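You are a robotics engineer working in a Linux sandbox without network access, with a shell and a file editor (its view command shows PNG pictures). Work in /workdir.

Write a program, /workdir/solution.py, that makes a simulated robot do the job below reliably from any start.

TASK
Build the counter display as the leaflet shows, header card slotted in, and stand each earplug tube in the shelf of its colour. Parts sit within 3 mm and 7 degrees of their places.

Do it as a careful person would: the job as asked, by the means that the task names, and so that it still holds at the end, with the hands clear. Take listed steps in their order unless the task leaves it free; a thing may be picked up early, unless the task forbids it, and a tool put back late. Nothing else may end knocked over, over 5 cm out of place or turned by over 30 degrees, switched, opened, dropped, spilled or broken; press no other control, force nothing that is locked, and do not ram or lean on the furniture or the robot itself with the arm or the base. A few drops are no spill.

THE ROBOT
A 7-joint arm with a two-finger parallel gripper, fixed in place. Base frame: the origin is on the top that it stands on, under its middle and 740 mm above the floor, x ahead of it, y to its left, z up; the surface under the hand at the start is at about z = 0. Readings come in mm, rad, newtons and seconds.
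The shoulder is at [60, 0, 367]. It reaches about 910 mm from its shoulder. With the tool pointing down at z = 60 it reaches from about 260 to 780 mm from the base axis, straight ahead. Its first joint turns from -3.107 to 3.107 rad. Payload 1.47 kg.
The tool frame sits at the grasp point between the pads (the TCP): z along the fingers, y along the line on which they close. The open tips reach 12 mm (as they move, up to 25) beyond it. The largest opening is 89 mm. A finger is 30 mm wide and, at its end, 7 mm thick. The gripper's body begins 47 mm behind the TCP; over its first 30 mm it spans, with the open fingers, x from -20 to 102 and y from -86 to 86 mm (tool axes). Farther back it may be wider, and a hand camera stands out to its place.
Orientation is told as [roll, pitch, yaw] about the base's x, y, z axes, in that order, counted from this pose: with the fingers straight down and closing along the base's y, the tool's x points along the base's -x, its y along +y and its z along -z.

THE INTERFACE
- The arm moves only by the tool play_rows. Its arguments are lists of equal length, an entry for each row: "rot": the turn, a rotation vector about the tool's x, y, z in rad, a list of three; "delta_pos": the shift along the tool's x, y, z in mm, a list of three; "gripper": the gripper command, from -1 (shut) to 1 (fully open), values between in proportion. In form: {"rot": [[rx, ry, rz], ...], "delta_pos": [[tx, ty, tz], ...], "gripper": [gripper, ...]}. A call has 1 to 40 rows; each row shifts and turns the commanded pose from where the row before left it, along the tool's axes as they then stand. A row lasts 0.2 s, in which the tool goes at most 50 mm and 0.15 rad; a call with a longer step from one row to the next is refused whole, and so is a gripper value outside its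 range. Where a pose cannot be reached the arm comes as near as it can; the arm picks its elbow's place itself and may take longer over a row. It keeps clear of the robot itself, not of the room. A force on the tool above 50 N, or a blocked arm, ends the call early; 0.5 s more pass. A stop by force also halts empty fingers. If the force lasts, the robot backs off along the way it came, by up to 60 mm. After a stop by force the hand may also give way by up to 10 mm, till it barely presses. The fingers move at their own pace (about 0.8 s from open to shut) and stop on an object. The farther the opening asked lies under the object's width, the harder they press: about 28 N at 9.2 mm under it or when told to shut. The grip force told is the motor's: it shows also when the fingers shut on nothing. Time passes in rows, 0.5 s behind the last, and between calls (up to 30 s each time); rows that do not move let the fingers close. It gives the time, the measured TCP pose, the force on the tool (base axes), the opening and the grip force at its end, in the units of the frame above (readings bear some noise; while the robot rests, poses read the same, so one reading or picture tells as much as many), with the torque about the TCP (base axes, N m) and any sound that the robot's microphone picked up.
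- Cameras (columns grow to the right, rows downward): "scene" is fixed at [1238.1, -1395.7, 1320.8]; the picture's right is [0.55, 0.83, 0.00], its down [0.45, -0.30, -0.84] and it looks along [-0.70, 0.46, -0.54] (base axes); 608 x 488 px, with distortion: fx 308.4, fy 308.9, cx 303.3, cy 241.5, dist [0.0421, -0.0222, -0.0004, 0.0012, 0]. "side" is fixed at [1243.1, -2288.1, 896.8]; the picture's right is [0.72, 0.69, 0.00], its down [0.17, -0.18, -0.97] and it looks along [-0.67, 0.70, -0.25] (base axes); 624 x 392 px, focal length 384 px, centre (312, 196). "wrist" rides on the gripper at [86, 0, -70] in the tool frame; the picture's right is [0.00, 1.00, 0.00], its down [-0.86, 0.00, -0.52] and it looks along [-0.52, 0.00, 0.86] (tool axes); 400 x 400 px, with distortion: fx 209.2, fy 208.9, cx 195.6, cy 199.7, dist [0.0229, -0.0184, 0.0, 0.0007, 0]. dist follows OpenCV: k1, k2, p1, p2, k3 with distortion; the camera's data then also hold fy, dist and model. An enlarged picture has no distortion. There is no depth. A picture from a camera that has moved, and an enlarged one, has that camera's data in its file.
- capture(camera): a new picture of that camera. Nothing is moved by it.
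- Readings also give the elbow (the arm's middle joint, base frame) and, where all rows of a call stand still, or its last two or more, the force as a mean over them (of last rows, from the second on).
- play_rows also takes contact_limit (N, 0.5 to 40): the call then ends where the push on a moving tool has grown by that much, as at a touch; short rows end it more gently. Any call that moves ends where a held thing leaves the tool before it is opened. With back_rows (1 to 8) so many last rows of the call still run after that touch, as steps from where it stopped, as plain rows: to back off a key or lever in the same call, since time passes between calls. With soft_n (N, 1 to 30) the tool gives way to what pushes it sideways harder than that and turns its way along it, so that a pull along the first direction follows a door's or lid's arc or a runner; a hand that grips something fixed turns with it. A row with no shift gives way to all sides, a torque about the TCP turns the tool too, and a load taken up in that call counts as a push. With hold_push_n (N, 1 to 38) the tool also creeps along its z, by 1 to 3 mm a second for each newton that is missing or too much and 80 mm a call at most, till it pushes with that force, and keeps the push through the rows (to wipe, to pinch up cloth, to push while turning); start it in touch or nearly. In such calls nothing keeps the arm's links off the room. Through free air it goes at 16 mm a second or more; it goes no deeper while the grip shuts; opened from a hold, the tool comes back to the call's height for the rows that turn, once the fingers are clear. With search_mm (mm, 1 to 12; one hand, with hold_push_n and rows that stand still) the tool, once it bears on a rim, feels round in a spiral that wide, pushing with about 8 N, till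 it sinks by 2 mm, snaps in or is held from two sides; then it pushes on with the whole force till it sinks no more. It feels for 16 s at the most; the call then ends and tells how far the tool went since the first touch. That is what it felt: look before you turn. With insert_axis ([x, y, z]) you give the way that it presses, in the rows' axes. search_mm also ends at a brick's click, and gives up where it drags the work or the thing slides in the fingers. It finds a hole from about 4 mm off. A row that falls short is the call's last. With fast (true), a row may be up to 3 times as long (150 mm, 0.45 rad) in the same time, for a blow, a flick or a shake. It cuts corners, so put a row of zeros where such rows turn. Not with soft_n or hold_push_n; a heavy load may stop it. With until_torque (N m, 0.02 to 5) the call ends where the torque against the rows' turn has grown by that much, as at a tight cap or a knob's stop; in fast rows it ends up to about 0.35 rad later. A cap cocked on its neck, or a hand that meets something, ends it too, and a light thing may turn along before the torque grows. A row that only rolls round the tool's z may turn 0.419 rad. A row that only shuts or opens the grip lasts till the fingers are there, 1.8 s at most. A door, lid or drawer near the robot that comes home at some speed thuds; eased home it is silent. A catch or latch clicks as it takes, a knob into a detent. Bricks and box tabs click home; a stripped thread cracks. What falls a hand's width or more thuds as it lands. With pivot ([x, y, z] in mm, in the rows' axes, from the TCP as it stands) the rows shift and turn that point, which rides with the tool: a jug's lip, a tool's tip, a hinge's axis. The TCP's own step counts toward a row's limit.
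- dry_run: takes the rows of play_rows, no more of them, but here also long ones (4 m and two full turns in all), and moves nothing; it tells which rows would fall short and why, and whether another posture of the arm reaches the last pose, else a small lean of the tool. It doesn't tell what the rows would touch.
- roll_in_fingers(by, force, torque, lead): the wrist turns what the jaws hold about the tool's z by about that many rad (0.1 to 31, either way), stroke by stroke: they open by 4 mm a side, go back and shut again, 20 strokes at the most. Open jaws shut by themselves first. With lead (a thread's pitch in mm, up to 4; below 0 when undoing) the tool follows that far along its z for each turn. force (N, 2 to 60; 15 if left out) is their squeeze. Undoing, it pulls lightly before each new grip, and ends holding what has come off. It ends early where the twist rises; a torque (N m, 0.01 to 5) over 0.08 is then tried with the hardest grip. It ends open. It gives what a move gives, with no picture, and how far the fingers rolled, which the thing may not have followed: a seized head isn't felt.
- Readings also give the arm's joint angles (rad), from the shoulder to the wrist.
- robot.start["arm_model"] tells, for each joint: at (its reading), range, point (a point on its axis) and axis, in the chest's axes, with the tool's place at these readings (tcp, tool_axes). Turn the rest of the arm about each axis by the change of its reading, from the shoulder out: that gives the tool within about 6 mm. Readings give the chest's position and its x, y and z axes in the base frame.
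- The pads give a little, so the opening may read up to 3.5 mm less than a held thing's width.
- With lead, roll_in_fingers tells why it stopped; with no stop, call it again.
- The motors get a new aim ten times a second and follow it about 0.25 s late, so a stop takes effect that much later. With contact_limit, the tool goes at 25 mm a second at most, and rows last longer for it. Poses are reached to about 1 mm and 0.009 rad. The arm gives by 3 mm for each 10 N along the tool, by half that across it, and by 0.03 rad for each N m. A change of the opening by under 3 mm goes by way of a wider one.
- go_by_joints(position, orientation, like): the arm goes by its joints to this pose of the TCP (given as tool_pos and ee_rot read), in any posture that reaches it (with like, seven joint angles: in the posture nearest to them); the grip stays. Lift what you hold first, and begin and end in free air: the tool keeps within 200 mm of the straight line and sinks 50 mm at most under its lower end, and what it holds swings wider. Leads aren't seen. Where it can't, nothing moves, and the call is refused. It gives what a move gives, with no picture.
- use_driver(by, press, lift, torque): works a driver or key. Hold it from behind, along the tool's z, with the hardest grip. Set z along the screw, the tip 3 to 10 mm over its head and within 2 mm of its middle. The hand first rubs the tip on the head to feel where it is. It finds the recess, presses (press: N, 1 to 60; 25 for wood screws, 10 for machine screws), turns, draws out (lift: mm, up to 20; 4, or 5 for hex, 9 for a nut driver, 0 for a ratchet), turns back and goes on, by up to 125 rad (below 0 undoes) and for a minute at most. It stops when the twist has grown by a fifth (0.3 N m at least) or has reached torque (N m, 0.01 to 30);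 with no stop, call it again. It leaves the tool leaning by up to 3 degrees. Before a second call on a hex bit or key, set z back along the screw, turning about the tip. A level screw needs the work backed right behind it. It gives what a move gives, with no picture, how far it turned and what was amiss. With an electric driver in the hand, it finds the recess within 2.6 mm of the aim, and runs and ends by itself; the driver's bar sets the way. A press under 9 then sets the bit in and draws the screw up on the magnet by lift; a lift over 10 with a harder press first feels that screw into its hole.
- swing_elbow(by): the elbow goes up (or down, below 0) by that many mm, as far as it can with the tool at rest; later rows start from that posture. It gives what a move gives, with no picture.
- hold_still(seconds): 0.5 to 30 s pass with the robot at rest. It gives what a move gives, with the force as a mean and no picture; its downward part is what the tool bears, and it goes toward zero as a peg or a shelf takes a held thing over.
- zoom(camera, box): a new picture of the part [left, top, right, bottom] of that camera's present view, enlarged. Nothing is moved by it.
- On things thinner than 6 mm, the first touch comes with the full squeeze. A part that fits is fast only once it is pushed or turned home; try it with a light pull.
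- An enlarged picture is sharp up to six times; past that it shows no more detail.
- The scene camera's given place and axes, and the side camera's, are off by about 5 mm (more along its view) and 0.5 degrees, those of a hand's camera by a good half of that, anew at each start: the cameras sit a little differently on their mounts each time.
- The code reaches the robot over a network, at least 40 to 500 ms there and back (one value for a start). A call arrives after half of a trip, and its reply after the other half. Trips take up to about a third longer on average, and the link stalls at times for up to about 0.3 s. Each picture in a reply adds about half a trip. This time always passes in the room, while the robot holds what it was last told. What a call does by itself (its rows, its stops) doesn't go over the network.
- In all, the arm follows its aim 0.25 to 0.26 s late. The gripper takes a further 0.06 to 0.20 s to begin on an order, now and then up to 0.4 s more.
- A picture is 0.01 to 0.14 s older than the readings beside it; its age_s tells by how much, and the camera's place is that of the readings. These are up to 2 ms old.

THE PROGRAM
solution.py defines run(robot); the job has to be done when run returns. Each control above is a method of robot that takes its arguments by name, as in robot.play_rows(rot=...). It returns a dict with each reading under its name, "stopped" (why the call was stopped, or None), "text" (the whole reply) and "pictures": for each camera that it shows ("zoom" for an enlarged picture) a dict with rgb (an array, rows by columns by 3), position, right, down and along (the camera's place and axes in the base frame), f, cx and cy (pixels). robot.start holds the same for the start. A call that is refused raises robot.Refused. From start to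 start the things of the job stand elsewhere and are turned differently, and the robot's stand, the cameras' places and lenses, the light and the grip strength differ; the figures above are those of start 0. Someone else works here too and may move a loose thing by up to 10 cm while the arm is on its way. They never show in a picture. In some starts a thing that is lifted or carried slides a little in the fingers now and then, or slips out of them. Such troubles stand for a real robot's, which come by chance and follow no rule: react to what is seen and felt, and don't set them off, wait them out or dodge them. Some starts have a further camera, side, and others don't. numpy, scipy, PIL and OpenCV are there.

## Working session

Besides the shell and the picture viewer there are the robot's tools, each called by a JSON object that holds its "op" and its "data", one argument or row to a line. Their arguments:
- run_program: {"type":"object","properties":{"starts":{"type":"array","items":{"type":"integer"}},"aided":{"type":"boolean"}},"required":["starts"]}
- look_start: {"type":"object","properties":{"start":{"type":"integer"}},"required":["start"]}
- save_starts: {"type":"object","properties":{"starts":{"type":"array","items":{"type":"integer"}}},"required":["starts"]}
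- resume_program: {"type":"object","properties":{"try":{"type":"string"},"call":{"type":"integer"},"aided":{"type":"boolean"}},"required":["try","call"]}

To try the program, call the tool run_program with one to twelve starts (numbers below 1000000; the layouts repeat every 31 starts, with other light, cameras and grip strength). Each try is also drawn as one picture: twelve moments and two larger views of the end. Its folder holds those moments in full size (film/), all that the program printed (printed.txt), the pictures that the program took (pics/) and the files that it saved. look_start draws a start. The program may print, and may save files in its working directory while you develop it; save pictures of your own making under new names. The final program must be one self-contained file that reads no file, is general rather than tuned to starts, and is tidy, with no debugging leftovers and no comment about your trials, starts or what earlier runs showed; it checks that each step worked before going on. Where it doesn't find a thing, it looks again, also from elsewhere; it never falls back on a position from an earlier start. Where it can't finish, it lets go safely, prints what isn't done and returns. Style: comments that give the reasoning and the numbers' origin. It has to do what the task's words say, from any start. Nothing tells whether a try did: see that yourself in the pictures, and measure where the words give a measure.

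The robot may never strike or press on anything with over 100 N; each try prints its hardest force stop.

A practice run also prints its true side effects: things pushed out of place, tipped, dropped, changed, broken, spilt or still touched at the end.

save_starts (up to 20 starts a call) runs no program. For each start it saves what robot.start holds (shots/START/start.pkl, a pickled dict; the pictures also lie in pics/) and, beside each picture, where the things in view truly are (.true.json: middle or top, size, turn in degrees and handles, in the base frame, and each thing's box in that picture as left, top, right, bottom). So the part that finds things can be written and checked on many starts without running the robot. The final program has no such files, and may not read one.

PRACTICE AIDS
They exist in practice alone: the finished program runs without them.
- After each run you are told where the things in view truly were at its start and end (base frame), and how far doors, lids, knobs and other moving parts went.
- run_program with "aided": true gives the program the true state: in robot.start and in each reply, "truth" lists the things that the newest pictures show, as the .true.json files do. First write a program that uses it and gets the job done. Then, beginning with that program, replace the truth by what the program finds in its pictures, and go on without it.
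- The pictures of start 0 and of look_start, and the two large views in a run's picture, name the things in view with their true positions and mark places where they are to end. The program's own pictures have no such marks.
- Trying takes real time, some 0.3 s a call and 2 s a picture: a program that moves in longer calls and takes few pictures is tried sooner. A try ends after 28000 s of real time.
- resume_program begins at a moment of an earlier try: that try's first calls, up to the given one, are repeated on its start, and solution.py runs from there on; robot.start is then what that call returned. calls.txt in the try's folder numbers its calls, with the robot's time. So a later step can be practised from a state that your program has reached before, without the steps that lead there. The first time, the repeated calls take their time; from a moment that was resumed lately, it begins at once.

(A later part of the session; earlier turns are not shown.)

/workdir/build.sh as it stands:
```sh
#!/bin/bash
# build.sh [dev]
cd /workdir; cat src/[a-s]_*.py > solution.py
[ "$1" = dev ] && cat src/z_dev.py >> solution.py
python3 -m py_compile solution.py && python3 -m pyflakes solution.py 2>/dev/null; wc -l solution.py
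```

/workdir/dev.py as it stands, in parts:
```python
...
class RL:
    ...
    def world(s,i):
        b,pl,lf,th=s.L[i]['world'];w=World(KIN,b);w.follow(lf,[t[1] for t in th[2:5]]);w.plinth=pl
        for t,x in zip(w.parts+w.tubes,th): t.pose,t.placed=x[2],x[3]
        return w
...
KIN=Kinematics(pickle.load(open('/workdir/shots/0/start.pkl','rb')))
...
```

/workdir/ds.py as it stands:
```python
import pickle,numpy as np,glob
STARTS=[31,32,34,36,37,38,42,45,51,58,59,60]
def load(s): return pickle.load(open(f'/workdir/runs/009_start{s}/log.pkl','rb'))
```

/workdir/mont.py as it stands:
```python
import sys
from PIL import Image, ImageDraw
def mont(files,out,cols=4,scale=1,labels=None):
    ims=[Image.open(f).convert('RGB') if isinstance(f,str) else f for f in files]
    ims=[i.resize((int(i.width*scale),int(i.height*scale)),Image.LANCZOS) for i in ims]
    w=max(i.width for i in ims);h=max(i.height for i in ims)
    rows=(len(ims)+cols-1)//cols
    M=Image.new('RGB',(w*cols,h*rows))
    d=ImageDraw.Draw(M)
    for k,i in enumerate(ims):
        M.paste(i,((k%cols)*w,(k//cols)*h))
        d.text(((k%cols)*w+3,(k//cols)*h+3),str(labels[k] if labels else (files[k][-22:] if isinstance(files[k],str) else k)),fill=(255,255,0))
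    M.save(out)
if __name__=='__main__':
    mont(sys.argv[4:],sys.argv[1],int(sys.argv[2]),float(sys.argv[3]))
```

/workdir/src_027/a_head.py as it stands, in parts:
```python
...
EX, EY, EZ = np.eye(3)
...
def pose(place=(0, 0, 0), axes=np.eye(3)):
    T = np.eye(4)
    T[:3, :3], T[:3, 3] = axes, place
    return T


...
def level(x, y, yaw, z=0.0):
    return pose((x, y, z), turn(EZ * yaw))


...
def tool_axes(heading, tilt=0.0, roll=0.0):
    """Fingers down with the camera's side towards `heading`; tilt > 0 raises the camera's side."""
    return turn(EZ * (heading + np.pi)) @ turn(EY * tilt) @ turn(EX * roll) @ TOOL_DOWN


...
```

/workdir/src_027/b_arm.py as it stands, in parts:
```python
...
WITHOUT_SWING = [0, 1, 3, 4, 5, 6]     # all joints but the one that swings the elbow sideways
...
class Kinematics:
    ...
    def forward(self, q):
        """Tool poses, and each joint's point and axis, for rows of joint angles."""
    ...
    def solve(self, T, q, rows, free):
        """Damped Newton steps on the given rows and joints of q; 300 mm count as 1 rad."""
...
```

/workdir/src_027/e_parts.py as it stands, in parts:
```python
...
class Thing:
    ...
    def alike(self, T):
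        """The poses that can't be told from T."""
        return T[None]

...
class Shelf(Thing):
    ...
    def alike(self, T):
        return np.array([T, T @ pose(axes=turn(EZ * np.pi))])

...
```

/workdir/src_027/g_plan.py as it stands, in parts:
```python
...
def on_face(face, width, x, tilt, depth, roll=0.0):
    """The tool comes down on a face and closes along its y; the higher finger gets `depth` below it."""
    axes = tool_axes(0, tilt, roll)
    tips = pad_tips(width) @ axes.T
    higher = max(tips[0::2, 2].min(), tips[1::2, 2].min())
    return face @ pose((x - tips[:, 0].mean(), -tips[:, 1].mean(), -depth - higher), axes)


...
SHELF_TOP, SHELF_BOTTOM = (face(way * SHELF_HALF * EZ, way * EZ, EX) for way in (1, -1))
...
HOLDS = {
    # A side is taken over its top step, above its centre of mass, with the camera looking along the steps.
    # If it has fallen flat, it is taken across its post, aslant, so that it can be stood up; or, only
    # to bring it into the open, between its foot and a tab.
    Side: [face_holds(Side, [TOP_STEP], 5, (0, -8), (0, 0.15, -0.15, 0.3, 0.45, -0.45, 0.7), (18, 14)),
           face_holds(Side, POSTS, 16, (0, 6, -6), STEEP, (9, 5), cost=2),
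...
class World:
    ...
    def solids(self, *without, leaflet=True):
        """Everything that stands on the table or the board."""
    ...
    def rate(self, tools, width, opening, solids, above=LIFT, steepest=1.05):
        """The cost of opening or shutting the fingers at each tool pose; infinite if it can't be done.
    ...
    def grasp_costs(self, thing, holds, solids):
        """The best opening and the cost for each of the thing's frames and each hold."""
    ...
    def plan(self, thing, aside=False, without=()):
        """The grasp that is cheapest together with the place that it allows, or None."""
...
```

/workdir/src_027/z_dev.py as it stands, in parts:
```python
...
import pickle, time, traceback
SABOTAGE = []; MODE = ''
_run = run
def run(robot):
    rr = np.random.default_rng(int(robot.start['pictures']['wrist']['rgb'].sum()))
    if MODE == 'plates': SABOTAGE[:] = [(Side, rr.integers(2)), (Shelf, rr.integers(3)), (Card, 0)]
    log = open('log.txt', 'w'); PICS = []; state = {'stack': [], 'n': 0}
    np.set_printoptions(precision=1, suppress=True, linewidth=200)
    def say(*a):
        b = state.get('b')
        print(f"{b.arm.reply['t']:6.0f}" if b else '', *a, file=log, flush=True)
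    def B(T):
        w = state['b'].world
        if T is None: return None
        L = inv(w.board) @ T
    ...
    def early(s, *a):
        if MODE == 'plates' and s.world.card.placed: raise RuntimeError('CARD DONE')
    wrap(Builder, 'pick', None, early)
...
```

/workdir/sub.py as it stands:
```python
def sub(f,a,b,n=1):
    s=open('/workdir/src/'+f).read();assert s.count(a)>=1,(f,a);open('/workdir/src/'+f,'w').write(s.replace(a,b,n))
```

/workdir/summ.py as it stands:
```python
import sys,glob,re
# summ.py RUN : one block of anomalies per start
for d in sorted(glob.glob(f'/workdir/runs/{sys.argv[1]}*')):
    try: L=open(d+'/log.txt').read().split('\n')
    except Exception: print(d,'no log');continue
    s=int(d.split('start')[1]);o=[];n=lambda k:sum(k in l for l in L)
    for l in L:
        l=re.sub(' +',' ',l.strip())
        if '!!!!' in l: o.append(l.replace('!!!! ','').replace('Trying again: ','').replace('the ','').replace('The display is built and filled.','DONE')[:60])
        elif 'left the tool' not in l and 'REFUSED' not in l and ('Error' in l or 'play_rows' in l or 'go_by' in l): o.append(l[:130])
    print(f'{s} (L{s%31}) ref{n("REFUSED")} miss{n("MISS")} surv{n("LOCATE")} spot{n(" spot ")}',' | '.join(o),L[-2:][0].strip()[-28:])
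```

```bash
cd /workdir && ./build.sh && python3 summ.py 028
```

```text
2026 solution.py
223 (L6) ref0 miss0 surv5 spot5 336 fingers did not get hold of green shelf. | 2283 DONE 3 cpu 919 calls 920 pics 175
249 (L1) ref0 miss0 surv9 spot0 346 blue shelf is no longer where it was seen. | 400 there is no way to grasp blue shelf. | 480 there is no way to grasp blue shelf. | 564 there is no way to grasp blue shelf. | 645 there is no way to grasp blue shelf. | 725 there is no way to grasp blue shelf. | 807 there is no way to grasp blue shelf. | 890 there is no way to grasp blue shelf. | 971 Stopped: there is no way to grasp blue shelf. | 1008 Not in place: blue shelf, header card, blue tube, blue  8 cpu 832 calls 501 pics 119
251 (L3) ref2 miss0 surv4 spot6 930 green tube was not found. | 1008 a move by joints was refused: it found no way there; no | 1011 a move by joints was refused: it found no way there; no | 1136 DONE 6 cpu 286 calls 710 pics 135
254 (L6) ref0 miss2 surv4 spot2 152 it slipped out of fingers. | 445 fingers did not get hold of green shelf. | 1291 DONE 1 cpu 354 calls 689 pics 127
259 (L11) ref15 miss0 surv5 spot8 730 a move by joints was refused: it found no way there; not | 1471 DONE 1 cpu 255 calls 860 pics 154
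285 (L6) ref0 miss3 surv4 spot2 300 fingers did not get hold of green shelf. | 397 green shelf is no longer where it was seen. | 1301 DONE 1 cpu 348 calls 708 pics 133
```

```bash
cd /workdir; grep -h -A3 "PICK green shelf" runs/028_start285/log.txt | cut -c1-160 | head -5; grep -h -A3 "PICK green shelf" runs/028_start254/log.txt | cut -c1-160 | head -4; grep -h "close green" runs/028_start285/log.txt | head -2| cut -c1-160;  grep -h -A2 "PICK blue shelf" runs/028_start249/log.txt | cut -c1-160; sed -n 1,132p src/g_plan.py | grep -v '^$' | sed -n 4,200p
```

```text
   262 PICK green shelf [ 11.  146.9  14.3] tilt31 yaw-180 tool [ 11.  140.8  36.2] tilt4v yaw-180 cost 12.0 open 63 askew  call 141
   290   again #28 0.52/694 [-0.  -0.4  0. ] [err [ 0.4 -0.9 -0.7] tilt 31/31]
   300 !!!! Trying again: the fingers did not get hold of the green shelf.
   362   close green shelf #39 0.34/2115 [ 11.8 147.9  15.8] tilt78 yaw-180 [err [-0.3  3.1 -1.2] tilt 78/90]
--
   409 PICK green shelf [ 13.1 147.8  14.9] tilt31 yaw180 tool [ 13.  141.6  36.8] tilt4v yaw-0 cost 12.0 open 63 askew  call 210
   436   again #42 0.52/704 [ 0.2 -0.1  0. ] [err [ 0.5 -0.2 -0.1] tilt 31/31]
   445 !!!! Trying again: the fingers did not get hold of the green shelf.
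   508   close green shelf #53 0.36/2114 [ 12.6 148.9  16.2] tilt78 yaw180 [err [-0.1  3.7 -0.9] tilt 78/90]
   111   close green shelf #17 0.49/2307 [ 11.  146.9  14.3] tilt31 yaw-180 [err [-0.1 -0.9 -0.7] tilt 31/31]
   362   close green shelf #39 0.34/2115 [ 11.8 147.9  15.8] tilt78 yaw-180 [err [-0.3  3.1 -1.2] tilt 78/90]
   308 PICK blue shelf [ 373.8 -113.8    7.5] tilt0 yaw96 tool [ 372.6 -164.    35.5] tilt30v yaw-84 cost 13.4 open 49 askew  call 164
   346 !!!! Trying again: the blue shelf is no longer where it was seen.
   400   close blue shelf #41 0.46/2009 [ 393.3 -204.6    7.5] tilt0 yaw-84 [err [ 0.2 -0.2 -0.5] tilt 0/0]
# the pads turn the part as they close, it is only put down again, somewhere handier.
# ---------------------------------------------------------------------------
Hold = collections.namedtuple("Hold", "tool width square")
Holds = collections.namedtuple("Holds", "tools costs width span")  # span: the width that open fingers must clear
SLACKS = (13.0, 8.0)  # by how much the fingers open wider than that: as a rule, and where it is tight
def pad_tips(width):
    return np.array([(x, y, tip_reach(width)) for x in (-15, 15) for y in (-width / 2, width / 2)])
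def squared(tool, middle):
    """What becomes of a hold when the pads close; `middle` is a point midway between the gripped faces."""
    grip, closing = apply(tool, (0, 0, 18)), tool[:3, 1]
    k = np.abs(closing).argmax()
    grip[k] = middle[k]
    return pose(grip, turning(closing, np.eye(3)[k] * np.sign(closing[k])) @ tool[:3, :3]) @ pose((0, 0, -18))
def on_face(face, width, x, tilt, depth, roll=0.0):
    """The tool comes down on a face and closes along its y; the higher finger gets `depth` below it."""
    axes = tool_axes(0, tilt, roll)
    tips = pad_tips(width) @ axes.T
    higher = max(tips[0::2, 2].min(), tips[1::2, 2].min())
    return face @ pose((x - tips[:, 0].mean(), -tips[:, 1].mean(), -depth - higher), axes)
def face_holds(kind, faces, width, xs, tilts, depths, rolls=(0.0,), cost=0.0, offset=0.0):
    """Those of all combinations in which only the pads touch the part.  Deep and central ones are best.
    With an offset the hand keeps that far to the side to which it is rolled, and the pads draw the part over."""
    options = list(itertools.product(faces, xs, tilts, depths, rolls))
    tools = np.array([on_face(face, width, *rest) @ pose(-offset * np.sign(rest[-1]) * EY) for face, *rest in options])
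    costs = np.array([cost + (x / 40) ** 2 + ((depths[0] - depth) / 6) ** 2 + abs(roll)
                      for _, x, _, depth, roll in options])
    span = width + 2.0 * any(rolls) + 2.4 * offset
    free = np.min([hand_boxes(span + slack).clearance(tools, kind.boxes, 3) for slack in SLACKS], 0) > 0.9
    return Holds(tools[free], costs[free], width, span)
def face(middle, normal, along):
    return pose(middle, np.column_stack([along, np.cross(normal, along), normal]))
def flanks(kind, middle, along):
    """The two faces of a side or the card round a point, each with the hand either way round."""
    half = kind.corners[-1] @ kind.normal
    return [face(middle + way * half * kind.normal, way * kind.normal, heading * along)
            for way in (1, -1) for heading in (-1, 1)]
def tube_holds(skew=0.0):
    """At any angle to its axis, with the pads' middle or, where the floor is near, with their tips.
    The pads grip from `low` upward, which as a rule leaves the lower end free for the hole."""
    tools, costs, line, tip = [], [], np.arange(-70, 70, 0.5), tip_reach(18)
    for tilt in sorted({*range(-24, 25, 2), -9, -7, 7, 9}) * np.array(0.1):
        axes = tool_axes(0, tilt)
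        way = np.sign(axes[0, 2])
        shifts = [] if skew else [-axes[0, 2] * (tip - 12)]
        if abs(tilt) > 0.5:
            shifts += [way * (beyond - (way * pad_tips(18) @ axes[0]).max()) for beyond in (6.5, 4.5)]
        for (i, x), low, angle in itertools.product(enumerate(shifts), (0, 6, -8, -21), {skew, -skew}):
            axis = np.column_stack([np.full_like(line, -x), 0 * line, line]) @ axes
            gripped = line[(np.abs(axis[:, 0]) < 15) & (np.abs(axis[:, 2] - tip + 19) < 19)]
            length = min(np.ptp(gripped), TUBE_HALF - low)
            grip = pose((0, 0, low + length / 2))
            tools.append(grip @ pose(axes=turn(EX * angle)) @ inv(grip) @ pose((x, 0, low - gripped.min()), axes))
            by_the_very_tips = 0 < i == len(shifts) - 1
            costs.append(max(0, 20 - length) / 12 + abs(low) / 20 + 0.3 * by_the_very_tips
                         + (3 + 2 * skew) * bool(skew))
    return Holds(np.array(tools), np.array(costs), 18.0, 18 / np.cos(skew) + 30 * np.tan(skew))
TILTS = (0, 0.15, -0.15, 0.3, -0.3, 0.45, -0.45, 0.6, -0.6, 0.8, -0.8)
STEEP = (0, 0.35, -0.35, 0.6, -0.6, 0.8, -0.8, 0.95, -0.95)
SHELF_TOP, SHELF_BOTTOM = (face(way * SHELF_HALF * EZ, way * EZ, EX) for way in (1, -1))
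SHELF_EDGES = [face(way * SHELF_HALF * EY, way * EY, EX) for way in (1, -1)]
TOP_STEP = face((0, 17, 74), EZ, -EY)
POSTS, THIRD_TABS = (flanks(Side, (0, y, z), EZ) for y, z in ((57, 104), (43.5, 72)))
FIRST_TABS, SECOND_TABS = (flanks(Side, (0, y, z), EY) for y, z in ((-46, 19), (-8, 31.5)))
CARD_FACES, CARD_WINGS = flanks(Card, (0, 0, 40), EX), flanks(Card, (72, 0, 45), EX) + flanks(Card, (-72, 0, 45), EX)
CARD_ENDS = [face((95 * way, 0, 45), way * EX, heading * EZ) for way in (1, -1) for heading in (1, -1)]
TUBE_FLANKS = [face((TUBE_RADIUS, 0, 3.5), EX, heading * EY) for heading in (1, -1)]
HOLDS = {
    # A side is taken over its top step, above its centre of mass, with the camera looking along the steps.
    # If it has fallen flat, it is taken across its post, aslant, so that it can be stood up; or, only
    # to bring it into the open, between its foot and a tab.
    Side: [face_holds(Side, [TOP_STEP], 5, (0, -8), (0, 0.15, -0.15, 0.3, 0.45, -0.45, 0.7), (18, 14)),
           face_holds(Side, POSTS, 16, (0, 6, -6), STEEP, (9, 5), cost=2),
           face_holds(Side, THIRD_TABS, 43, (0, 4, -4), STEEP, (9, 5), cost=2),
           face_holds(Side, FIRST_TABS, 38, (0, 5, -5, 10, -10), TILTS[:9], (9, 5), cost=3),
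           face_holds(Side, SECOND_TABS, 63, (0, 5, -5, 10, -10), TILTS[:9], (9, 5), cost=3)],
    # A card that has fallen flat is taken across its height, stood on end in its holder, and taken by that end.
    Card: [face_holds(Card, [face((0, 0, 80), EZ, way * EX) for way in (1, -1)], 3, (0, 45, -45), TILTS, (24,)),
           face_holds(Card, CARD_ENDS, 3, (0, 20, -20), STEEP, (30,), cost=2),
           face_holds(Card, CARD_FACES, 80, (0, 25, -25), STEEP, (12, 7, 3.2), cost=1),
           face_holds(Card, CARD_WINGS, 70, (0, 6, -6), STEEP, (12, 7, 3.2), cost=1)],
    Shelf: [face_holds(Shelf, [SHELF_TOP], 34, (0, 22, -22, 45, -45, 66, -66), TILTS, (12, 9, 6, 3)),
            face_holds(Shelf, [SHELF_BOTTOM], 34, (0, 30, -30, 60, -60), STEEP, (13, 8), cost=2),
            face_holds(Shelf, SHELF_EDGES, 15, (0, 30, -30, 60, -60), TILTS[:7], (20, 12), cost=2),
            face_holds(Shelf, [SHELF_TOP, SHELF_BOTTOM], 34, (0, 30, -30, 60, -60), TILTS[:9], (9, 6, 3),
                       (0.1, -0.1, 0.2, -0.2, 0.28, -0.28, 0.4, -0.4), cost=3),
            face_holds(Shelf, [SHELF_TOP, SHELF_BOTTOM], 34, (0, 30, -30), TILTS[:5], (7, 5, 3),
                       (0.2, -0.2, 0.3, -0.3, 0.4, -0.4, 0.48, -0.48, 0.56, -0.56), cost=5, offset=6)],
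    # A tube that lies along something is taken by its two ends: 47 mm apart, or 54 with the ring.
    Tube: [tube_holds(), tube_holds(0.3), tube_holds(0.55),
           face_holds(Tube, TUBE_FLANKS, 54, (0, 5, -5, 9, -9), [0], (15, 12.5), cost=4)._replace(width=50.0)]}
# A way to put a thing down: its poses in the board's frame, the height of what bears it, what it costs to get
# on from there, the hold that has to be free for that, and how near to its full depth it has to get.
Lie = collections.namedtuple("Lie", "poses height cost onward within")
OPEN_SPOTS = ((BOARD_TOP, grid([-300, -210, 150, 185, 220, 255, 290], np.arange(-55, 111, 33)).reshape(-1, 2)),
              (0.0, [(x, -185) for x in range(-100, 301, 50)]))
def lies(kind, axes, cost, onward=None, spots=OPEN_SPOTS, yaws=np.arange(12) * np.pi / 6, sunk=0.0):
    corners = kind.corners @ axes.T
    under = pose(-np.append((corners.min(0) + corners.max(0))[:2] / 2, corners[:, 2].min() + sunk), axes)
    return [Lie(np.array([level(x, y, yaw, height) @ under for x, y in places for yaw in yaws]), height, cost, onward,
                sunk / 2 or np.inf) for height, places in spots]
def side_lies(way):
    """Flat, so that a slanting grasp across its post can stand it up."""
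    onward = Hold(on_face(POSTS[1 - way], 16, 0, 0.8, 5), 16, True)
    on_plinth = PLINTH_TOP, [(x, 0) for x in (-25, 0, 25)]
    return lies(Side, turn(-way * EY * np.pi / 2), 6, onward, (*OPEN_SPOTS, on_plinth))
```

```bash
cd /workdir && sed -n '/    def loose/,$p' src/g_plan.py | grep -v '^$'
```

```text
    def loose(self):
        return [thing for thing in self.parts + self.tubes if not thing.placed and thing.pose is not None]
    def in_the_way(self, part):
        """Loose things that stand where the part goes, or that the finished display would shut in."""
        display = sum((other.boxes.at(self.seat(other)) for other in self.parts), NOTHING)
        for thing in self.loose():
            room = thing.boxes.clearance([thing.pose], display, 100)[0]
            if thing is not part and room < 100:
                solids = self.solids(*self.parts, *self.tubes) + display
                if room < 8 or (thing in self.tubes and self.grasp_costs(thing, HOLDS[Tube][0], solids)[1].min() > 2):
                    yield thing
    def spots(self, thing, ways):
        """For each way to put the thing down, the best free poses and what each costs."""
        solids, spots = self.hiding(thing), []
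        for lie in ways:
            poses, taller = self.board @ lie.poses, solids.corners()[..., 2].max(1) > lie.height + 0.5
            room = thing.boxes.clearance(poses, Boxes(solids.poses[taller], solids.halves[taller]), 60)
            costs = lie.cost + ((np.linalg.norm(poses[:, :2, 3], axis=1) - 520) / 250) ** 2 + (60 - room) / 30
            poses, costs = poses[room > 18], costs[room > 18]
            if lie.onward:
                tool, width, _ = lie.onward
                costs += self.rate(poses @ tool, width, width + SLACKS[0], self.solids(thing)) / 2
            best = np.argsort(costs)[:min(100, np.isfinite(costs).sum())]
            spots.append((lie, poses[best], costs[best] + PUTTING_DOWN * (1 + thing.put_downs / 2)))
        return spots
    def rate(self, tools, width, opening, solids, above=LIFT, steepest=1.05):
        """The cost of opening or shutting the fingers at each tool pose; infinite if it can't be done.
        A pose that has failed before costs extra, so that another way gets its turn."""
        cost = np.arccos(np.clip(-tools[:, 2, 2], -1, 1)) ** 2
        cost[cost > steepest ** 2] = np.inf
        for failed in self.failed:
            cost += 2 * np.exp(-(((tools - failed)[:, :3] / [0.4, 0.4, 0.4, 12]) ** 2).sum((1, 2)))
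        for poses, gape in ((tools, width), (tools, opening), (backed(tools, 25), opening), (backed(tools), opening),
                            (raised(tools, above), width)):
            if len(left := np.flatnonzero(np.isfinite(cost))):
                hand = hand_boxes(min(gape, FULL_OPENING))
                # The tips may just touch what is under them, but nothing beside them.
                room = hand.clearance(raised(poses[left], 2), solids + ROBOT_BOXES.grown(10), 8)
                height = hand.clearance(poses[left], self.floor + solids, 1.5)
                tightness = (8 - room) ** 2 / 60 + 2 * (1.5 - height)
                cost[left] += np.where((room > 1.5) & (height > -0.5), tightness, np.inf)
        for poses in (tools, backed(tools), raised(tools, above)):
            if len(left := np.flatnonzero(np.isfinite(cost))):
                q, reached = self.kinematics.inverse(poses[left])
                cost[left] += np.where(reached, self.kinematics.strain(q), np.inf)
        return cost
    def best_place(self, thing, hold, seats, spots, solids, limit=np.inf):
        """The cheapest place for a thing in this hold and its cost, or None if none is under the limit."""
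        opening, best = hold.width + SLACKS[-1], None
        if hold.square and seats:
            tools = seats[0] @ hold.tool
            costs = self.rate(tools, hold.width, opening, solids, thing.depth + 25, thing.steepest)
            costs += seats[1] + 1.5 * (1 - tools[:, 2, 2] ** 2)
            if costs.min(initial=np.inf) < limit:
                best, limit = Place(seats[0][costs.argmin()], True, thing.seated_within), costs.min()
        for lie, poses, prices in spots() if limit > PUTTING_DOWN else ():
            for drop in (0, 4, 8):  # the fingers may reach below the thing
                cheap = prices + drop / 4 < limit
                released = raised(poses[cheap], drop)
                costs = self.rate(released @ hold.tool, hold.width, opening, solids) + prices[cheap] + drop / 4
                if costs.min(initial=np.inf) < limit:
                    best, limit = Place(released[costs.argmin()], False, lie.within), costs.min()
                    break
        return best, limit
    def grasp_costs(self, thing, holds, solids):
        """The best opening and the cost for each of the thing's frames and each hold."""
        frames, openings = thing.alike(thing.pose), np.minimum(holds.span + np.array(SLACKS), FULL_OPENING)
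        tools = (frames[:, None] @ holds.tools).reshape(-1, 4, 4)
        costs = np.array([self.rate(tools, holds.width, opening, solids) + 0.4 * tight
                          for tight, opening in enumerate(openings)])
        costs = costs.reshape(len(openings), len(frames), -1) + holds.costs
        return openings[costs.argmin(0)], costs.min(0)
    def plan(self, thing, aside=False, without=()):
        """The grasp that is cheapest together with the place that it allows, or None."""
        solids, frames, best, least = self.solids(thing, *without), thing.alike(thing.pose), None, np.inf
        seats = None if aside else self.seats(thing)
        spots = functools.cache(lambda: self.spots(thing, LIES[type(thing)]))
        for holds in HOLDS[type(thing)]:
            square = holds.span == holds.width
            if holds.costs.min() + PUTTING_DOWN * (not square) >= least:
                continue
            openings, costs = self.grasp_costs(thing, holds, solids)
            for h in np.argsort(costs.min(0))[:120]:
                f, tool = costs[:, h].argmin(), holds.tools[h]
                if costs[f, h] >= least:
                    break
                hold = Hold(tool if square else squared(tool, np.zeros(3)), holds.width, square)
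                place, cost = self.best_place(thing, hold, seats, spots, solids, least - costs[f, h])
                if place:
                    least = costs[f, h] + cost
                    best = Grasp(frames[f], tool, hold, openings[f, h], least)
        return best
```

```bash
cd /workdir && cp -r src src_028 && python3 - <<'E'
from sub import sub
sub('g_plan.py','''def on_face(face, width, x, tilt, depth, roll=0.0):
    """The tool comes down on a face and closes along its y; the higher finger gets `depth` below it."""
    axes = tool_axes(0, tilt, roll)''','''def on_face(face, width, x, tilt, depth, roll=0.0, skew=0.0):
    """The tool comes down on a face and closes along its y; the higher finger gets `depth` below it."""
    axes = tool_axes(skew, tilt, roll)''')
sub('g_plan.py','''def face_holds(kind, faces, width, xs, tilts, depths, rolls=(0.0,), cost=0.0, offset=0.0):''',
'''def face_holds(kind, faces, width, xs, tilts, depths, rolls=(0.0,), cost=0.0, offset=0.0, skew=0.0):''')
sub('g_plan.py','''    With an offset the hand keeps that far to the side to which it is rolled, and the pads draw the part over."""
    options = list(itertools.product(faces, xs, tilts, depths, rolls))
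    tools = np.array([on_face(face, width, *rest) @ pose(-offset * np.sign(rest[-1]) * EY) for face, *rest in options])
''','''    With an offset the hand keeps that far to the side to which it is rolled, and the pads draw the part over.
    With a skew it is turned by that much either way, and the pads swing the part round."""
    options = list(itertools.product(faces, xs, tilts, depths, rolls, {skew, -skew}))
    tools = np.array([on_face(face, width, *rest) @ pose(-offset * np.sign(rest[3]) * EY) for face, *rest in options])
''')
sub('g_plan.py','''                      for _, x, _, depth, roll in options])
    span = width + 2.0 * any(rolls) + 2.4 * offset
''','''                      for _, x, _, depth, roll, _ in options])
    span = width / np.cos(skew) + 36 * np.tan(skew) + 2.0 * any(rolls) + 2.4 * offset
''')
sub('g_plan.py','''cost=5, offset=6)],
''','''cost=5, offset=6),
            # Where it lies crosswise at the end of the arm's reach, only a skewed hand can lean far enough outward.
            face_holds(Shelf, [SHELF_TOP, SHELF_BOTTOM], 34, (0, 30, -30, 55, -55), (0.7, -0.7, 0.95, -0.95), (11, 7),
                       (0, 0.12, -0.12), cost=12, skew=0.7)],
''')
E
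grep -n "def tool_axes" -A6 src/*.py | cut -c1-150; cat > t.py <<'E'
from dev import *
r=RL('028_start249');w=r.world(41);b=w.shelves[2];b.pose=level(863,-75,np.radians(96),7.5)
H=HOLDS[Shelf];print([(len(h.tools),round(h.span)) for h in H])
t0=time.time();g=w.plan(b);print('249:',g and (round(g.cost,1),g.opening,(g.frame@g.approach).round(2)[:3].tolist()),round(time.time()-t0))
for rad in (830,845,860,875,890,905):
    row=''
    for yaw in range(0,180,15):
        b.pose=level(0,0,-.15)@level(rad,0,np.radians(yaw),7.5);s=w.solids(b)
        ok=[np.isfinite(w.grasp_costs(b,h,s)[1].min()) for h in (H[0],H[3],H[4],H[5])]
        row+='S' if ok[0] else 'r' if ok[1] or ok[2] else 'k' if ok[3] else '.'
    b.pose=None;t=w.tubes[0];t.pose=level(0,0,-.15)@level(rad,0,0,23.5)
    print(rad,row,'tube',np.isfinite(w.grasp_costs(t,HOLDS[Tube][0],w.solids(t))[1].min()));t.pose=None
E
time python3 t.py
```

```text
src/a_head.py:92:def tool_axes(heading, tilt=0.0, roll=0.0):
src/a_head.py-93-    """Fingers down with the camera's side towards `heading`; tilt > 0 raises the camera's side."""
src/a_head.py-94-    return turn(EZ * (heading + np.pi)) @ turn(EY * tilt) @ turn(EX * roll) @ TOOL_DOWN
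src/a_head.py-95-
src/a_head.py-96-
src/a_head.py-97-class Failed(Exception):
src/a_head.py-98-    """A step did not work; the caller may try it in another way."""
Still running in the background as job /tmp/bash_jobs.1000/a53b6a186d97 (pid 17032).
```

```bash
cat /tmp/bash_jobs.1000/a53b6a186d97/stdout | tail -9; ps aux --sort=-%cpu | head -4 | cut -c1-130; cd /workdir; sed -n '/^class Kinematics/,/^class Arm/p' src/b_arm.py | grep -v '^$'
```

```text
src/a_head.py:92:def tool_axes(heading, tilt=0.0, roll=0.0):
src/a_head.py-93-    """Fingers down with the camera's side towards `heading`; tilt > 0 raises the camera's side."""
src/a_head.py-94-    return turn(EZ * (heading + np.pi)) @ turn(EY * tilt) @ turn(EX * roll) @ TOOL_DOWN
src/a_head.py-95-
src/a_head.py-96-
src/a_head.py-97-class Failed(Exception):
src/a_head.py-98-    """A step did not work; the caller may try it in another way."""
USER       PID %CPU %MEM    VSZ   RSS TTY      STAT START   TIME COMMAND
root         1  0.4  0.3  67844 14920 ?        S<Ll Dec22   5:00 /process_api --firecracker-init --addr 0.0.0.0:2024 --max-ws-buff
class Kinematics:
    """The arm's model from robot.start, for many poses at once."""
    def __init__(self, start):
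        model, chest = start["arm_model"], np.array(start["chest position"], float)
        self.zero, self.limits = np.array(model["at"]), np.array(model["range"])
        self.points, self.axes = np.array(model["point"]) + chest, unit(np.array(model["axis"]))
        self.tool = pose(np.array(model["tcp"]) + chest,
                         Rotation.from_matrix(np.array(model["tool_axes"]).T).as_matrix())
    def forward(self, q):
        """Tool poses, and each joint's point and axis, for rows of joint angles."""
        R, t = np.tile(np.eye(3), (len(q), 1, 1)), np.zeros((len(q), 3))
        points, axes = [], []
        for i in range(7):
            points.append(R @ self.points[i] + t)
            axes.append(R @ self.axes[i])
            R = R @ turn(np.outer(q[:, i] - self.zero[i], self.axes[i]))
            t = points[-1] - R @ self.points[i]
        T = np.tile(np.eye(4), (len(q), 1, 1))
        T[:, :3, :3], T[:, :3, 3] = R, t
        return T @ self.tool, np.stack(points, 1), np.stack(axes, 1)
    def inverse(self, T):
        """Joint angles with the elbow up, and whether they reach the poses.
        Joint 3 stays at zero, unless the elbow has to swing because joint 7 is at the end of its range."""
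        T = np.reshape(T, (-1, 4, 4))
        wrist = T[:, :3, 3] - 247 * T[:, :3, 2]  # joint 6 lies 247 mm behind the TCP
        bearing = np.arctan2(wrist[:, 1], wrist[:, 0] - self.points[0, 0])
        q = np.tile([0, 0.2, 0, 1.9, 0, 1.0, 0], (len(T), 1))  # the tool pointing down at mid-reach
        q[:, 0] = bearing
        q[:, 6] = bearing - np.arctan2(-T[:, 1, 1], -T[:, 0, 1]) - 1.5 * np.pi
        reached = self.solve(T, q, np.arange(len(T)), WITHOUT_SWING)
        # Where joint 5 has gone half round, the wrist is better bent the other way.
        other = q * [1, 1, 1, 1, 1, -1, 1] - np.outer(np.sign(q[:, 4]), [0, 0, 0, 0, np.pi, 0, np.pi])
        better = self.solve(T, other, np.flatnonzero(np.abs(q[:, 4]) > 1.7), WITHOUT_SWING)
        better &= np.abs(other[:, 4]) < np.abs(q[:, 4])
        q[better], reached[better] = other[better], True
        q[:, 6] = (q[:, 6] + np.pi) % (2 * np.pi) - np.pi
        end = self.limits[6, 1] - 0.1
        beyond = np.flatnonzero(reached & (np.abs(q[:, 6]) > end))
        q[:, 6] = np.clip(q[:, 6], -end, end)
        reached[beyond] = self.solve(T, q, beyond, [0, 1, 2, 3, 4, 5])[beyond]
        return q, reached & (np.abs(q[:, 2]) < 1.0)
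    def strain(self, q):
        """What postures cost in which little is left to correct with, or which the arm may refuse.
        Such are a stretched, folded or swung elbow, a wrist turned far round, and a link near the mast."""
        joints = self.forward(q)[1][:, 1:, :2]
        mast = np.linalg.norm(np.linspace(joints[:, :-1], joints[:, 1:], 6) - MAST, axis=-1).min((0, 2))
        return np.maximum(0, [(0.9 - q[:, 3]) / 2, 1.5 * (q[:, 3] - 3.0), 1.5 * np.abs(q[:, 2]),
                              np.abs(q[:, 4]) - 1.5, (np.abs(q[:, 6]) - 2.7) / 2, (140 - mast) / 10]).sum(0)
    def solve(self, T, q, rows, free):
        """Damped Newton steps on the given rows and joints of q; 300 mm count as 1 rad."""
        reached = np.zeros(len(T), bool)
        for _ in range(30):
            if not len(rows):
                break
            F, points, axes = self.forward(q[rows])
            miss = np.hstack([(T[rows] - F)[:, :3, 3] / 300,
                              turn_of(T[rows, :3, :3] @ F[:, :3, :3].transpose(0, 2, 1))])
            J = np.concatenate([np.cross(axes, F[:, None, :3, 3] - points) / 300, axes], 2)[:, free]
            step = np.linalg.solve(J @ J.transpose(0, 2, 1) + 2e-4 * np.eye(6), J @ miss[..., None])[..., 0]
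            q[np.ix_(rows, free)] += step * np.minimum(1, 0.5 / (np.abs(step).max(1, keepdims=True) + 1e-9))
            q[:, :6] = np.clip(q[:, :6], self.limits[:6, 0] + 0.02, self.limits[:6, 1] - 0.02)
            reached[rows] = np.linalg.norm(miss, axis=1) < 1e-3
            rows = rows[~reached[rows]]
        return reached
class Arm:
```

```bash
kill -- -$(cat /tmp/bash_jobs.1000/a53b6a186d97/pid); cd /workdir && cat > t2.py <<'E'
from dev import *
rg=np.random.default_rng(0);q=rg.uniform(KIN.limits[:,0],KIN.limits[:,1],(300000,7))
T=KIN.forward(q)[0];wr=T[:,:3,3]-247*T[:,:3,2]
print(KIN.points[:2], np.linalg.norm(wr-KIN.points[1],axis=1).max(), np.linalg.norm(wr-[60,0,367],axis=1).max(), np.linalg.norm(T[:,:3,3]-[60,0,367],axis=1).max())
E
python3 t2.py; grep -n "^MAST\|^STRETCH\|^WITHOUT_SWING" src/*.py | cut -c1-160
```

```text
[[ 59.9   0.1 366.9]
 [ 59.9   0.1 366.9]] 724.8200911492391 724.92534402992 907.1176144098815
src/b_arm.py:5:STRETCH = np.array([0.7] * 6 + [1.6])  # the most that each joint turns in one move by the joints
src/b_arm.py:6:MAST = (-107.0, 170.0)                 # a pole on the robot's plate, as the cameras show it
src/b_arm.py:7:WITHOUT_SWING = [0, 1, 3, 4, 5, 6]     # all joints but the one that swings the elbow sideways
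```

```bash
cd /workdir && python3 - <<'E'
from sub import sub
sub('b_arm.py','''        reached = self.solve(T, q, np.arange(len(T)), WITHOUT_SWING)
        # Where joint 5''','''        near = np.linalg.norm(wrist - self.points[1], axis=1) < 730  # that point gets 725 mm from the shoulder at most
        reached = self.solve(T, q, np.flatnonzero(near), WITHOUT_SWING)
        # Where joint 5''')
E
cat > t.py <<'E'
from dev import *
r=RL('028_start249');w=r.world(41);b=w.shelves[2];b.pose=level(863,-75,np.radians(96),7.5)
H=HOLDS[Shelf];print([(len(h.tools),round(h.span)) for h in H])
t0=time.time();g=w.plan(b);print('249:',g and (round(g.cost,1),g.opening,(g.frame@g.approach).round(2)[:3].tolist()),round(time.time()-t0))
def can(h):
    T=(b.alike(b.pose)[:,None]@h.tools).reshape(-1,4,4);T=T[T[:,2,2]<-np.cos(1.05)]
    T=T[np.argsort(np.linalg.norm(T[:,:3,3]-247*T[:,:3,2]-[60,0,367],axis=1))[:60]]
    return np.isfinite(w.rate(T,34,min(89,h.span+8),w.solids(b))).any()
for rad in (845,860,875,890,905):
    row=''
    for yaw in range(0,180,15):
        b.pose=level(0,0,-.15)@level(rad,0,np.radians(yaw),7.5)
        row+='S' if can(H[0]) else 'r' if can(H[3]) or can(H[4]) else 'k' if can(H[5]) else '.'
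    b.pose=None;t=w.tubes[0];t.pose=level(0,0,-.15)@level(rad,0,0,23.5)
    print(rad,row,'tube',np.isfinite(w.grasp_costs(t,HOLDS[Tube][0],w.solids(t))[1].min()));t.pose=None
E
time timeout 400 python3 -u t.py
```

```text
[(300, 34), (82, 34), (140, 15), (1940, 36), (840, 50), (320, 77)]
249: (np.float64(18.1), np.float64(89.0), [[0.55, -0.69, 0.46, 851.67], [-0.53, -0.72, -0.45, -64.1], [0.64, 0.0, -0.76, 32.34]]) 16
845 SSSSSkkkSSSS tube True
860 SSSSrkkkrSSS tube True
875 SSSSrkkkrSSS tube True
890 SSSSrk.krSSS tube True
905 SSSSrk.krSSS tube True
real	1m27.148s
user	1m19.407s
sys	0m6.311s
```

```bash
cd /workdir && python3 - <<'E'
from sub import sub
sub('z_dev.py',"SABOTAGE = []; MODE = ''","SABOTAGE = []; MODE = 'skew'")
sub('z_dev.py',"    log = open('log.txt', 'w')","    if MODE == 'skew':\n        for k in (3, 4): HOLDS[Shelf][k].costs[:] += 20\n    log = open('log.txt', 'w')")
sub('z_dev.py',"if MODE == 'plates' and s.world.card.placed:","if MODE in ('plates', 'skew') and all(t.placed for t in s.world.shelves):")
E
./build.sh dev; python3 lint.py | tail -3
```

```text
2152 solution.py
undefined []
unused ['__add__']
long []
```

{"op": "run_program", "data": {
  "starts": [249,280,257,282],
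  "aided": true
}}

```text
start 249: the program ran to its end; ended at 1094 s after 550 calls; force stops 0; side effects: none; picture: runs/029_start249/film.png
truly, at the start (base frame, mm): stepped side middle [220.0, 130.0, 76.0], turned 0.0 degrees; stepped side middle [300.0, 130.0, 76.0], turned 0.0 degrees; display shelf middle [695.0, 160.0, 19.0], turned 0.0 degrees; earplug tube middle [746.0, -67.0, 27.0], turned 117.0 degrees; display shelf middle [745.0, 227.0, 19.0], turned -12.0 degrees; earplug tube middle [344.0, 111.0, 38.0], turned -80.0 degrees; earplug tube middle [570.0, 245.0, 38.0], turned -97.0 degrees; earplug tube middle [602.0, 233.0, 38.0], turned 1.0 degrees; display shelf middle [843.0, 16.0, 8.0], turned 97.0 degrees; earplug tube middle [625.0, 118.0, 38.0], turned 132.0 degrees; earplug tube middle [199.0, 306.0, 27.0], turned 2.0 degrees; earplug tube middle [424.0, 18.0, 38.0], turned -83.0 degrees; header card middle [260.0, 242.0, 51.0], turned 0.0 degrees; display plinth middle [470.0, 130.0, 19.0], turned 0.0 degrees; display board middle [470.0, 130.0, 12.0], turned 0.0 degrees; display leaflet middle [447.0, 397.0, 133.0], turned 1.0 degrees
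truly, at the end (base frame, mm): stepped side middle [395.0, 130.0, 81.0], turned 0.0 degrees; stepped side middle [545.0, 130.0, 81.0], turned 0.0 degrees; display shelf middle [470.0, 84.0, 47.0], turned 0.0 degrees; earplug tube middle [746.0, -67.0, 27.0], turned 117.0 degrees; earplug tube middle [183.0, 70.0, 38.0], turned 153.0 degrees; earplug tube middle [262.0, 192.0, 38.0], turned -116.0 degrees; display shelf middle [471.0, 122.0, 72.0], turned 0.0 degrees; earplug tube middle [344.0, 111.0, 38.0], turned -80.0 degrees; earplug tube middle [570.0, 245.0, 38.0], turned -97.0 degrees; earplug tube middle [602.0, 233.0, 38.0], turned 1.0 degrees; display shelf middle [930.0, -16.0, 8.0], turned 100.0 degrees; earplug tube middle [625.0, 118.0, 38.0], turned 132.0 degrees; earplug tube middle [199.0, 306.0, 27.0], turned 2.0 degrees; earplug tube middle [424.0, 18.0, 38.0], turned -83.0 degrees; header card middle [260.0, 242.0, 51.0], turned 0.0 degrees; display plinth middle [470.0, 130.0, 19.0], turned 0.0 degrees
Stopped: there is no way to grasp the blue shelf.
Not in place: blue shelf, header card, blue tube, blue tube, blue tube, green tube, green tube, green tube, red tube, red tube, red tube.

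start 280: the program ran to its end; ended at 799 s after 416 calls; force stops 0; side effects: none; picture: runs/029_start280/film.png
truly, at the start (base frame, mm): stepped side middle [220.0, 130.0, 76.0], turned 0.0 degrees; stepped side middle [300.0, 130.0, 76.0], turned 0.0 degrees; display shelf middle [695.0, 160.0, 19.0], turned 0.0 degrees; earplug tube middle [746.0, -67.0, 27.0], turned 117.0 degrees; earplug tube middle [183.0, 70.0, 38.0], turned 153.0 degrees; earplug tube middle [262.0, 192.0, 38.0], turned -116.0 degrees; display shelf middle [745.0, 227.0, 19.0], turned -12.0 degrees; earplug tube middle [344.0, 111.0, 38.0], turned -80.0 degrees; earplug tube middle [570.0, 245.0, 38.0], turned -97.0 degrees; earplug tube middle [602.0, 233.0, 38.0], turned 1.0 degrees; display shelf middle [843.0, 16.0, 8.0], turned 97.0 degrees; earplug tube middle [625.0, 118.0, 38.0], turned 132.0 degrees; earplug tube middle [199.0, 306.0, 27.0], turned 2.0 degrees; earplug tube middle [424.0, 18.0, 38.0], turned -83.0 degrees; header card middle [260.0, 242.0, 51.0], turned 0.0 degrees; display leaflet middle [447.0, 397.0, 133.0], turned 1.0 degrees
truly, at the end (base frame, mm): stepped side middle [394.0, 130.0, 81.0], turned 0.0 degrees; stepped side middle [544.0, 130.0, 81.0], turned 0.0 degrees; display shelf middle [469.0, 85.0, 47.0], turned 0.0 degrees; earplug tube middle [746.0, -67.0, 27.0], turned 117.0 degrees; earplug tube middle [182.0, 70.0, 38.0], turned 153.0 degrees; earplug tube middle [261.0, 192.0, 38.0], turned -116.0 degrees; display shelf middle [469.0, 123.0, 72.0], turned 0.0 degrees; earplug tube middle [343.0, 111.0, 38.0], turned -80.0 degrees; earplug tube middle [569.0, 244.0, 38.0], turned -97.0 degrees; earplug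 tube middle [601.0, 232.0, 38.0], turned 1.0 degrees; display shelf middle [469.0, 161.0, 97.0], turned 180.0 degrees; earplug tube middle [624.0, 117.0, 38.0], turned 132.0 degrees; earplug tube middle [199.0, 306.0, 27.0], turned 2.0 degrees; earplug tube middle [423.0, 18.0, 38.0], turned -83.0 degrees; header card middle [259.0, 242.0, 51.0], turned 0.0 degrees; display plinth middle [469.0, 130.0, 19.0], turned 0.0 degrees
CRASH                         ^^^^^^^^^^^^^^^^^^^^^^^^^^^^^^^
RuntimeError: CARD DONE

start 257: the program ran to its end; ended at 400 s after 187 calls; force stops 0; side effects: none; picture: runs/029_start257/film.png
truly, at the start (base frame, mm): stepped side middle [70.0, 280.0, 76.0], turned 0.0 degrees; stepped side middle [150.0, 280.0, 76.0], turned 0.0 degrees; display shelf middle [717.0, 172.0, 8.0], turned 114.0 degrees; earplug tube middle [494.0, 319.0, 38.0], turned 38.0 degrees; earplug tube middle [298.0, 395.0, 38.0], turned -65.0 degrees; display shelf middle [644.0, 373.0, 19.0], turned 36.0 degrees; earplug tube middle [516.0, 282.0, 38.0], turned 14.0 degrees; earplug tube middle [640.0, 145.0, 38.0], turned -44.0 degrees; display shelf middle [545.0, 240.0, 19.0], turned 0.0 degrees; earplug tube middle [555.0, 81.0, 27.0], turned 137.0 degrees; earplug tube middle [601.0, 70.0, 27.0], turned -149.0 degrees; header card middle [110.0, 392.0, 51.0], turned 0.0 degrees; display leaflet middle [279.0, 536.0, 133.0], turned -1.0 degrees; display plinth middle [320.0, 280.0, 19.0], turned 0.0 degrees; display board middle [320.0, 280.0, 12.0], turned 0.0 degrees
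truly, at the end (base frame, mm): stepped side middle [245.0, 281.0, 81.0], turned 0.0 degrees; stepped side middle [395.0, 281.0, 81.0], turned 0.0 degrees; display shelf middle [320.0, 235.0, 47.0], turned 0.0 degrees; earplug tube middle [494.0, 319.0, 38.0], turned 38.0 degrees; earplug tube middle [98.0, 355.0, 38.0], turned 138.0 degrees; earplug tube middle [298.0, 395.0, 38.0], turned -65.0 degrees; display shelf middle [321.0, 273.0, 72.0], turned 0.0 degrees; earplug tube middle [22.0, 337.0, 38.0], turned -91.0 degrees; earplug tube middle [516.0, 282.0, 38.0], turned 14.0 degrees; earplug tube middle [640.0, 145.0, 38.0], turned -44.0 degrees; display shelf middle [320.0, 311.0, 97.0], turned 0.0 degrees; earplug tube middle [555.0, 81.0, 27.0], turned 137.0 degrees; earplug tube middle [199.0, 259.0, 38.0], turned 44.0 degrees; earplug tube middle [601.0, 70.0, 27.0], turned -149.0 degrees; header card middle [110.0, 392.0, 51.0], turned 0.0 degrees; display plinth middle [320.0, 280.0, 19.0], turned 0.0 degrees
CRASH                         ^^^^^^^^^^^^^^^^^^^^^^^^^^^^^^^
RuntimeError: CARD DONE

start 282: the program ran to its end; ended at 2260 s after 1103 calls; force stops 0; side effects: none; picture: runs/029_start282/film.png
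truly, at the start (base frame, mm): stepped side middle [220.0, 180.0, 76.0], turned 0.0 degrees; stepped side middle [300.0, 180.0, 76.0], turned 0.0 degrees; display shelf middle [854.0, 116.0, 13.0], turned -110.0 degrees; earplug tube middle [435.0, 12.0, 9.0], turned 7.0 degrees; display shelf middle [698.0, 243.0, 19.0], turned -23.0 degrees; earplug tube middle [783.0, 350.0, 9.0], turned 5.0 degrees; earplug tube middle [380.0, 305.0, 38.0], turned -172.0 degrees; display shelf middle [695.0, 140.0, 19.0], turned 0.0 degrees; earplug tube middle [778.0, 43.0, 38.0], turned -115.0 degrees; earplug tube middle [432.0, 286.0, 38.0], turned 83.0 degrees; header card middle [260.0, 292.0, 51.0], turned 0.0 degrees; display plinth middle [470.0, 180.0, 19.0], turned 0.0 degrees; display board middle [470.0, 180.0, 12.0], turned 0.0 degrees; display leaflet middle [510.0, 459.0, 133.0], turned 1.0 degrees
truly, at the end (base frame, mm): stepped side middle [394.0, 180.0, 81.0], turned 0.0 degrees; stepped side middle [545.0, 180.0, 81.0], turned 0.0 degrees; display shelf middle [882.0, 222.0, 8.0], turned -79.0 degrees; earplug tube middle [435.0, 12.0, 9.0], turned 7.0 degrees; earplug tube middle [269.0, 255.0, 38.0], turned 153.0 degrees; earplug tube middle [180.0, 109.0, 38.0], turned 56.0 degrees; display shelf middle [691.0, 244.0, 19.0], turned -25.0 degrees; earplug tube middle [258.0, 136.0, 38.0], turned 144.0 degrees; earplug tube middle [380.0, 305.0, 38.0], turned -172.0 degrees; display shelf middle [694.0, 140.0, 19.0], turned 0.0 degrees; earplug tube middle [520.0, -5.0, 27.0], turned -129.0 degrees; earplug tube middle [275.0, 70.0, 38.0], turned 25.0 degrees; earplug tube middle [432.0, 286.0, 38.0], turned 83.0 degrees; header card middle [260.0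, 292.0, 51.0], turned 0.0 degrees; display plinth middle [470.0, 180.0, 19.0], turned 0.0 degrees; display board middle [470.0, 180.0, 12.0], turned 0.0 degrees
Stopped: there is no way to grasp the red shelf.
Not in place: red shelf, green shelf, blue shelf, header card, blue tube, blue tube, blue tube, green tube, green tube, green tube, red tube, red tube, red tube.
```

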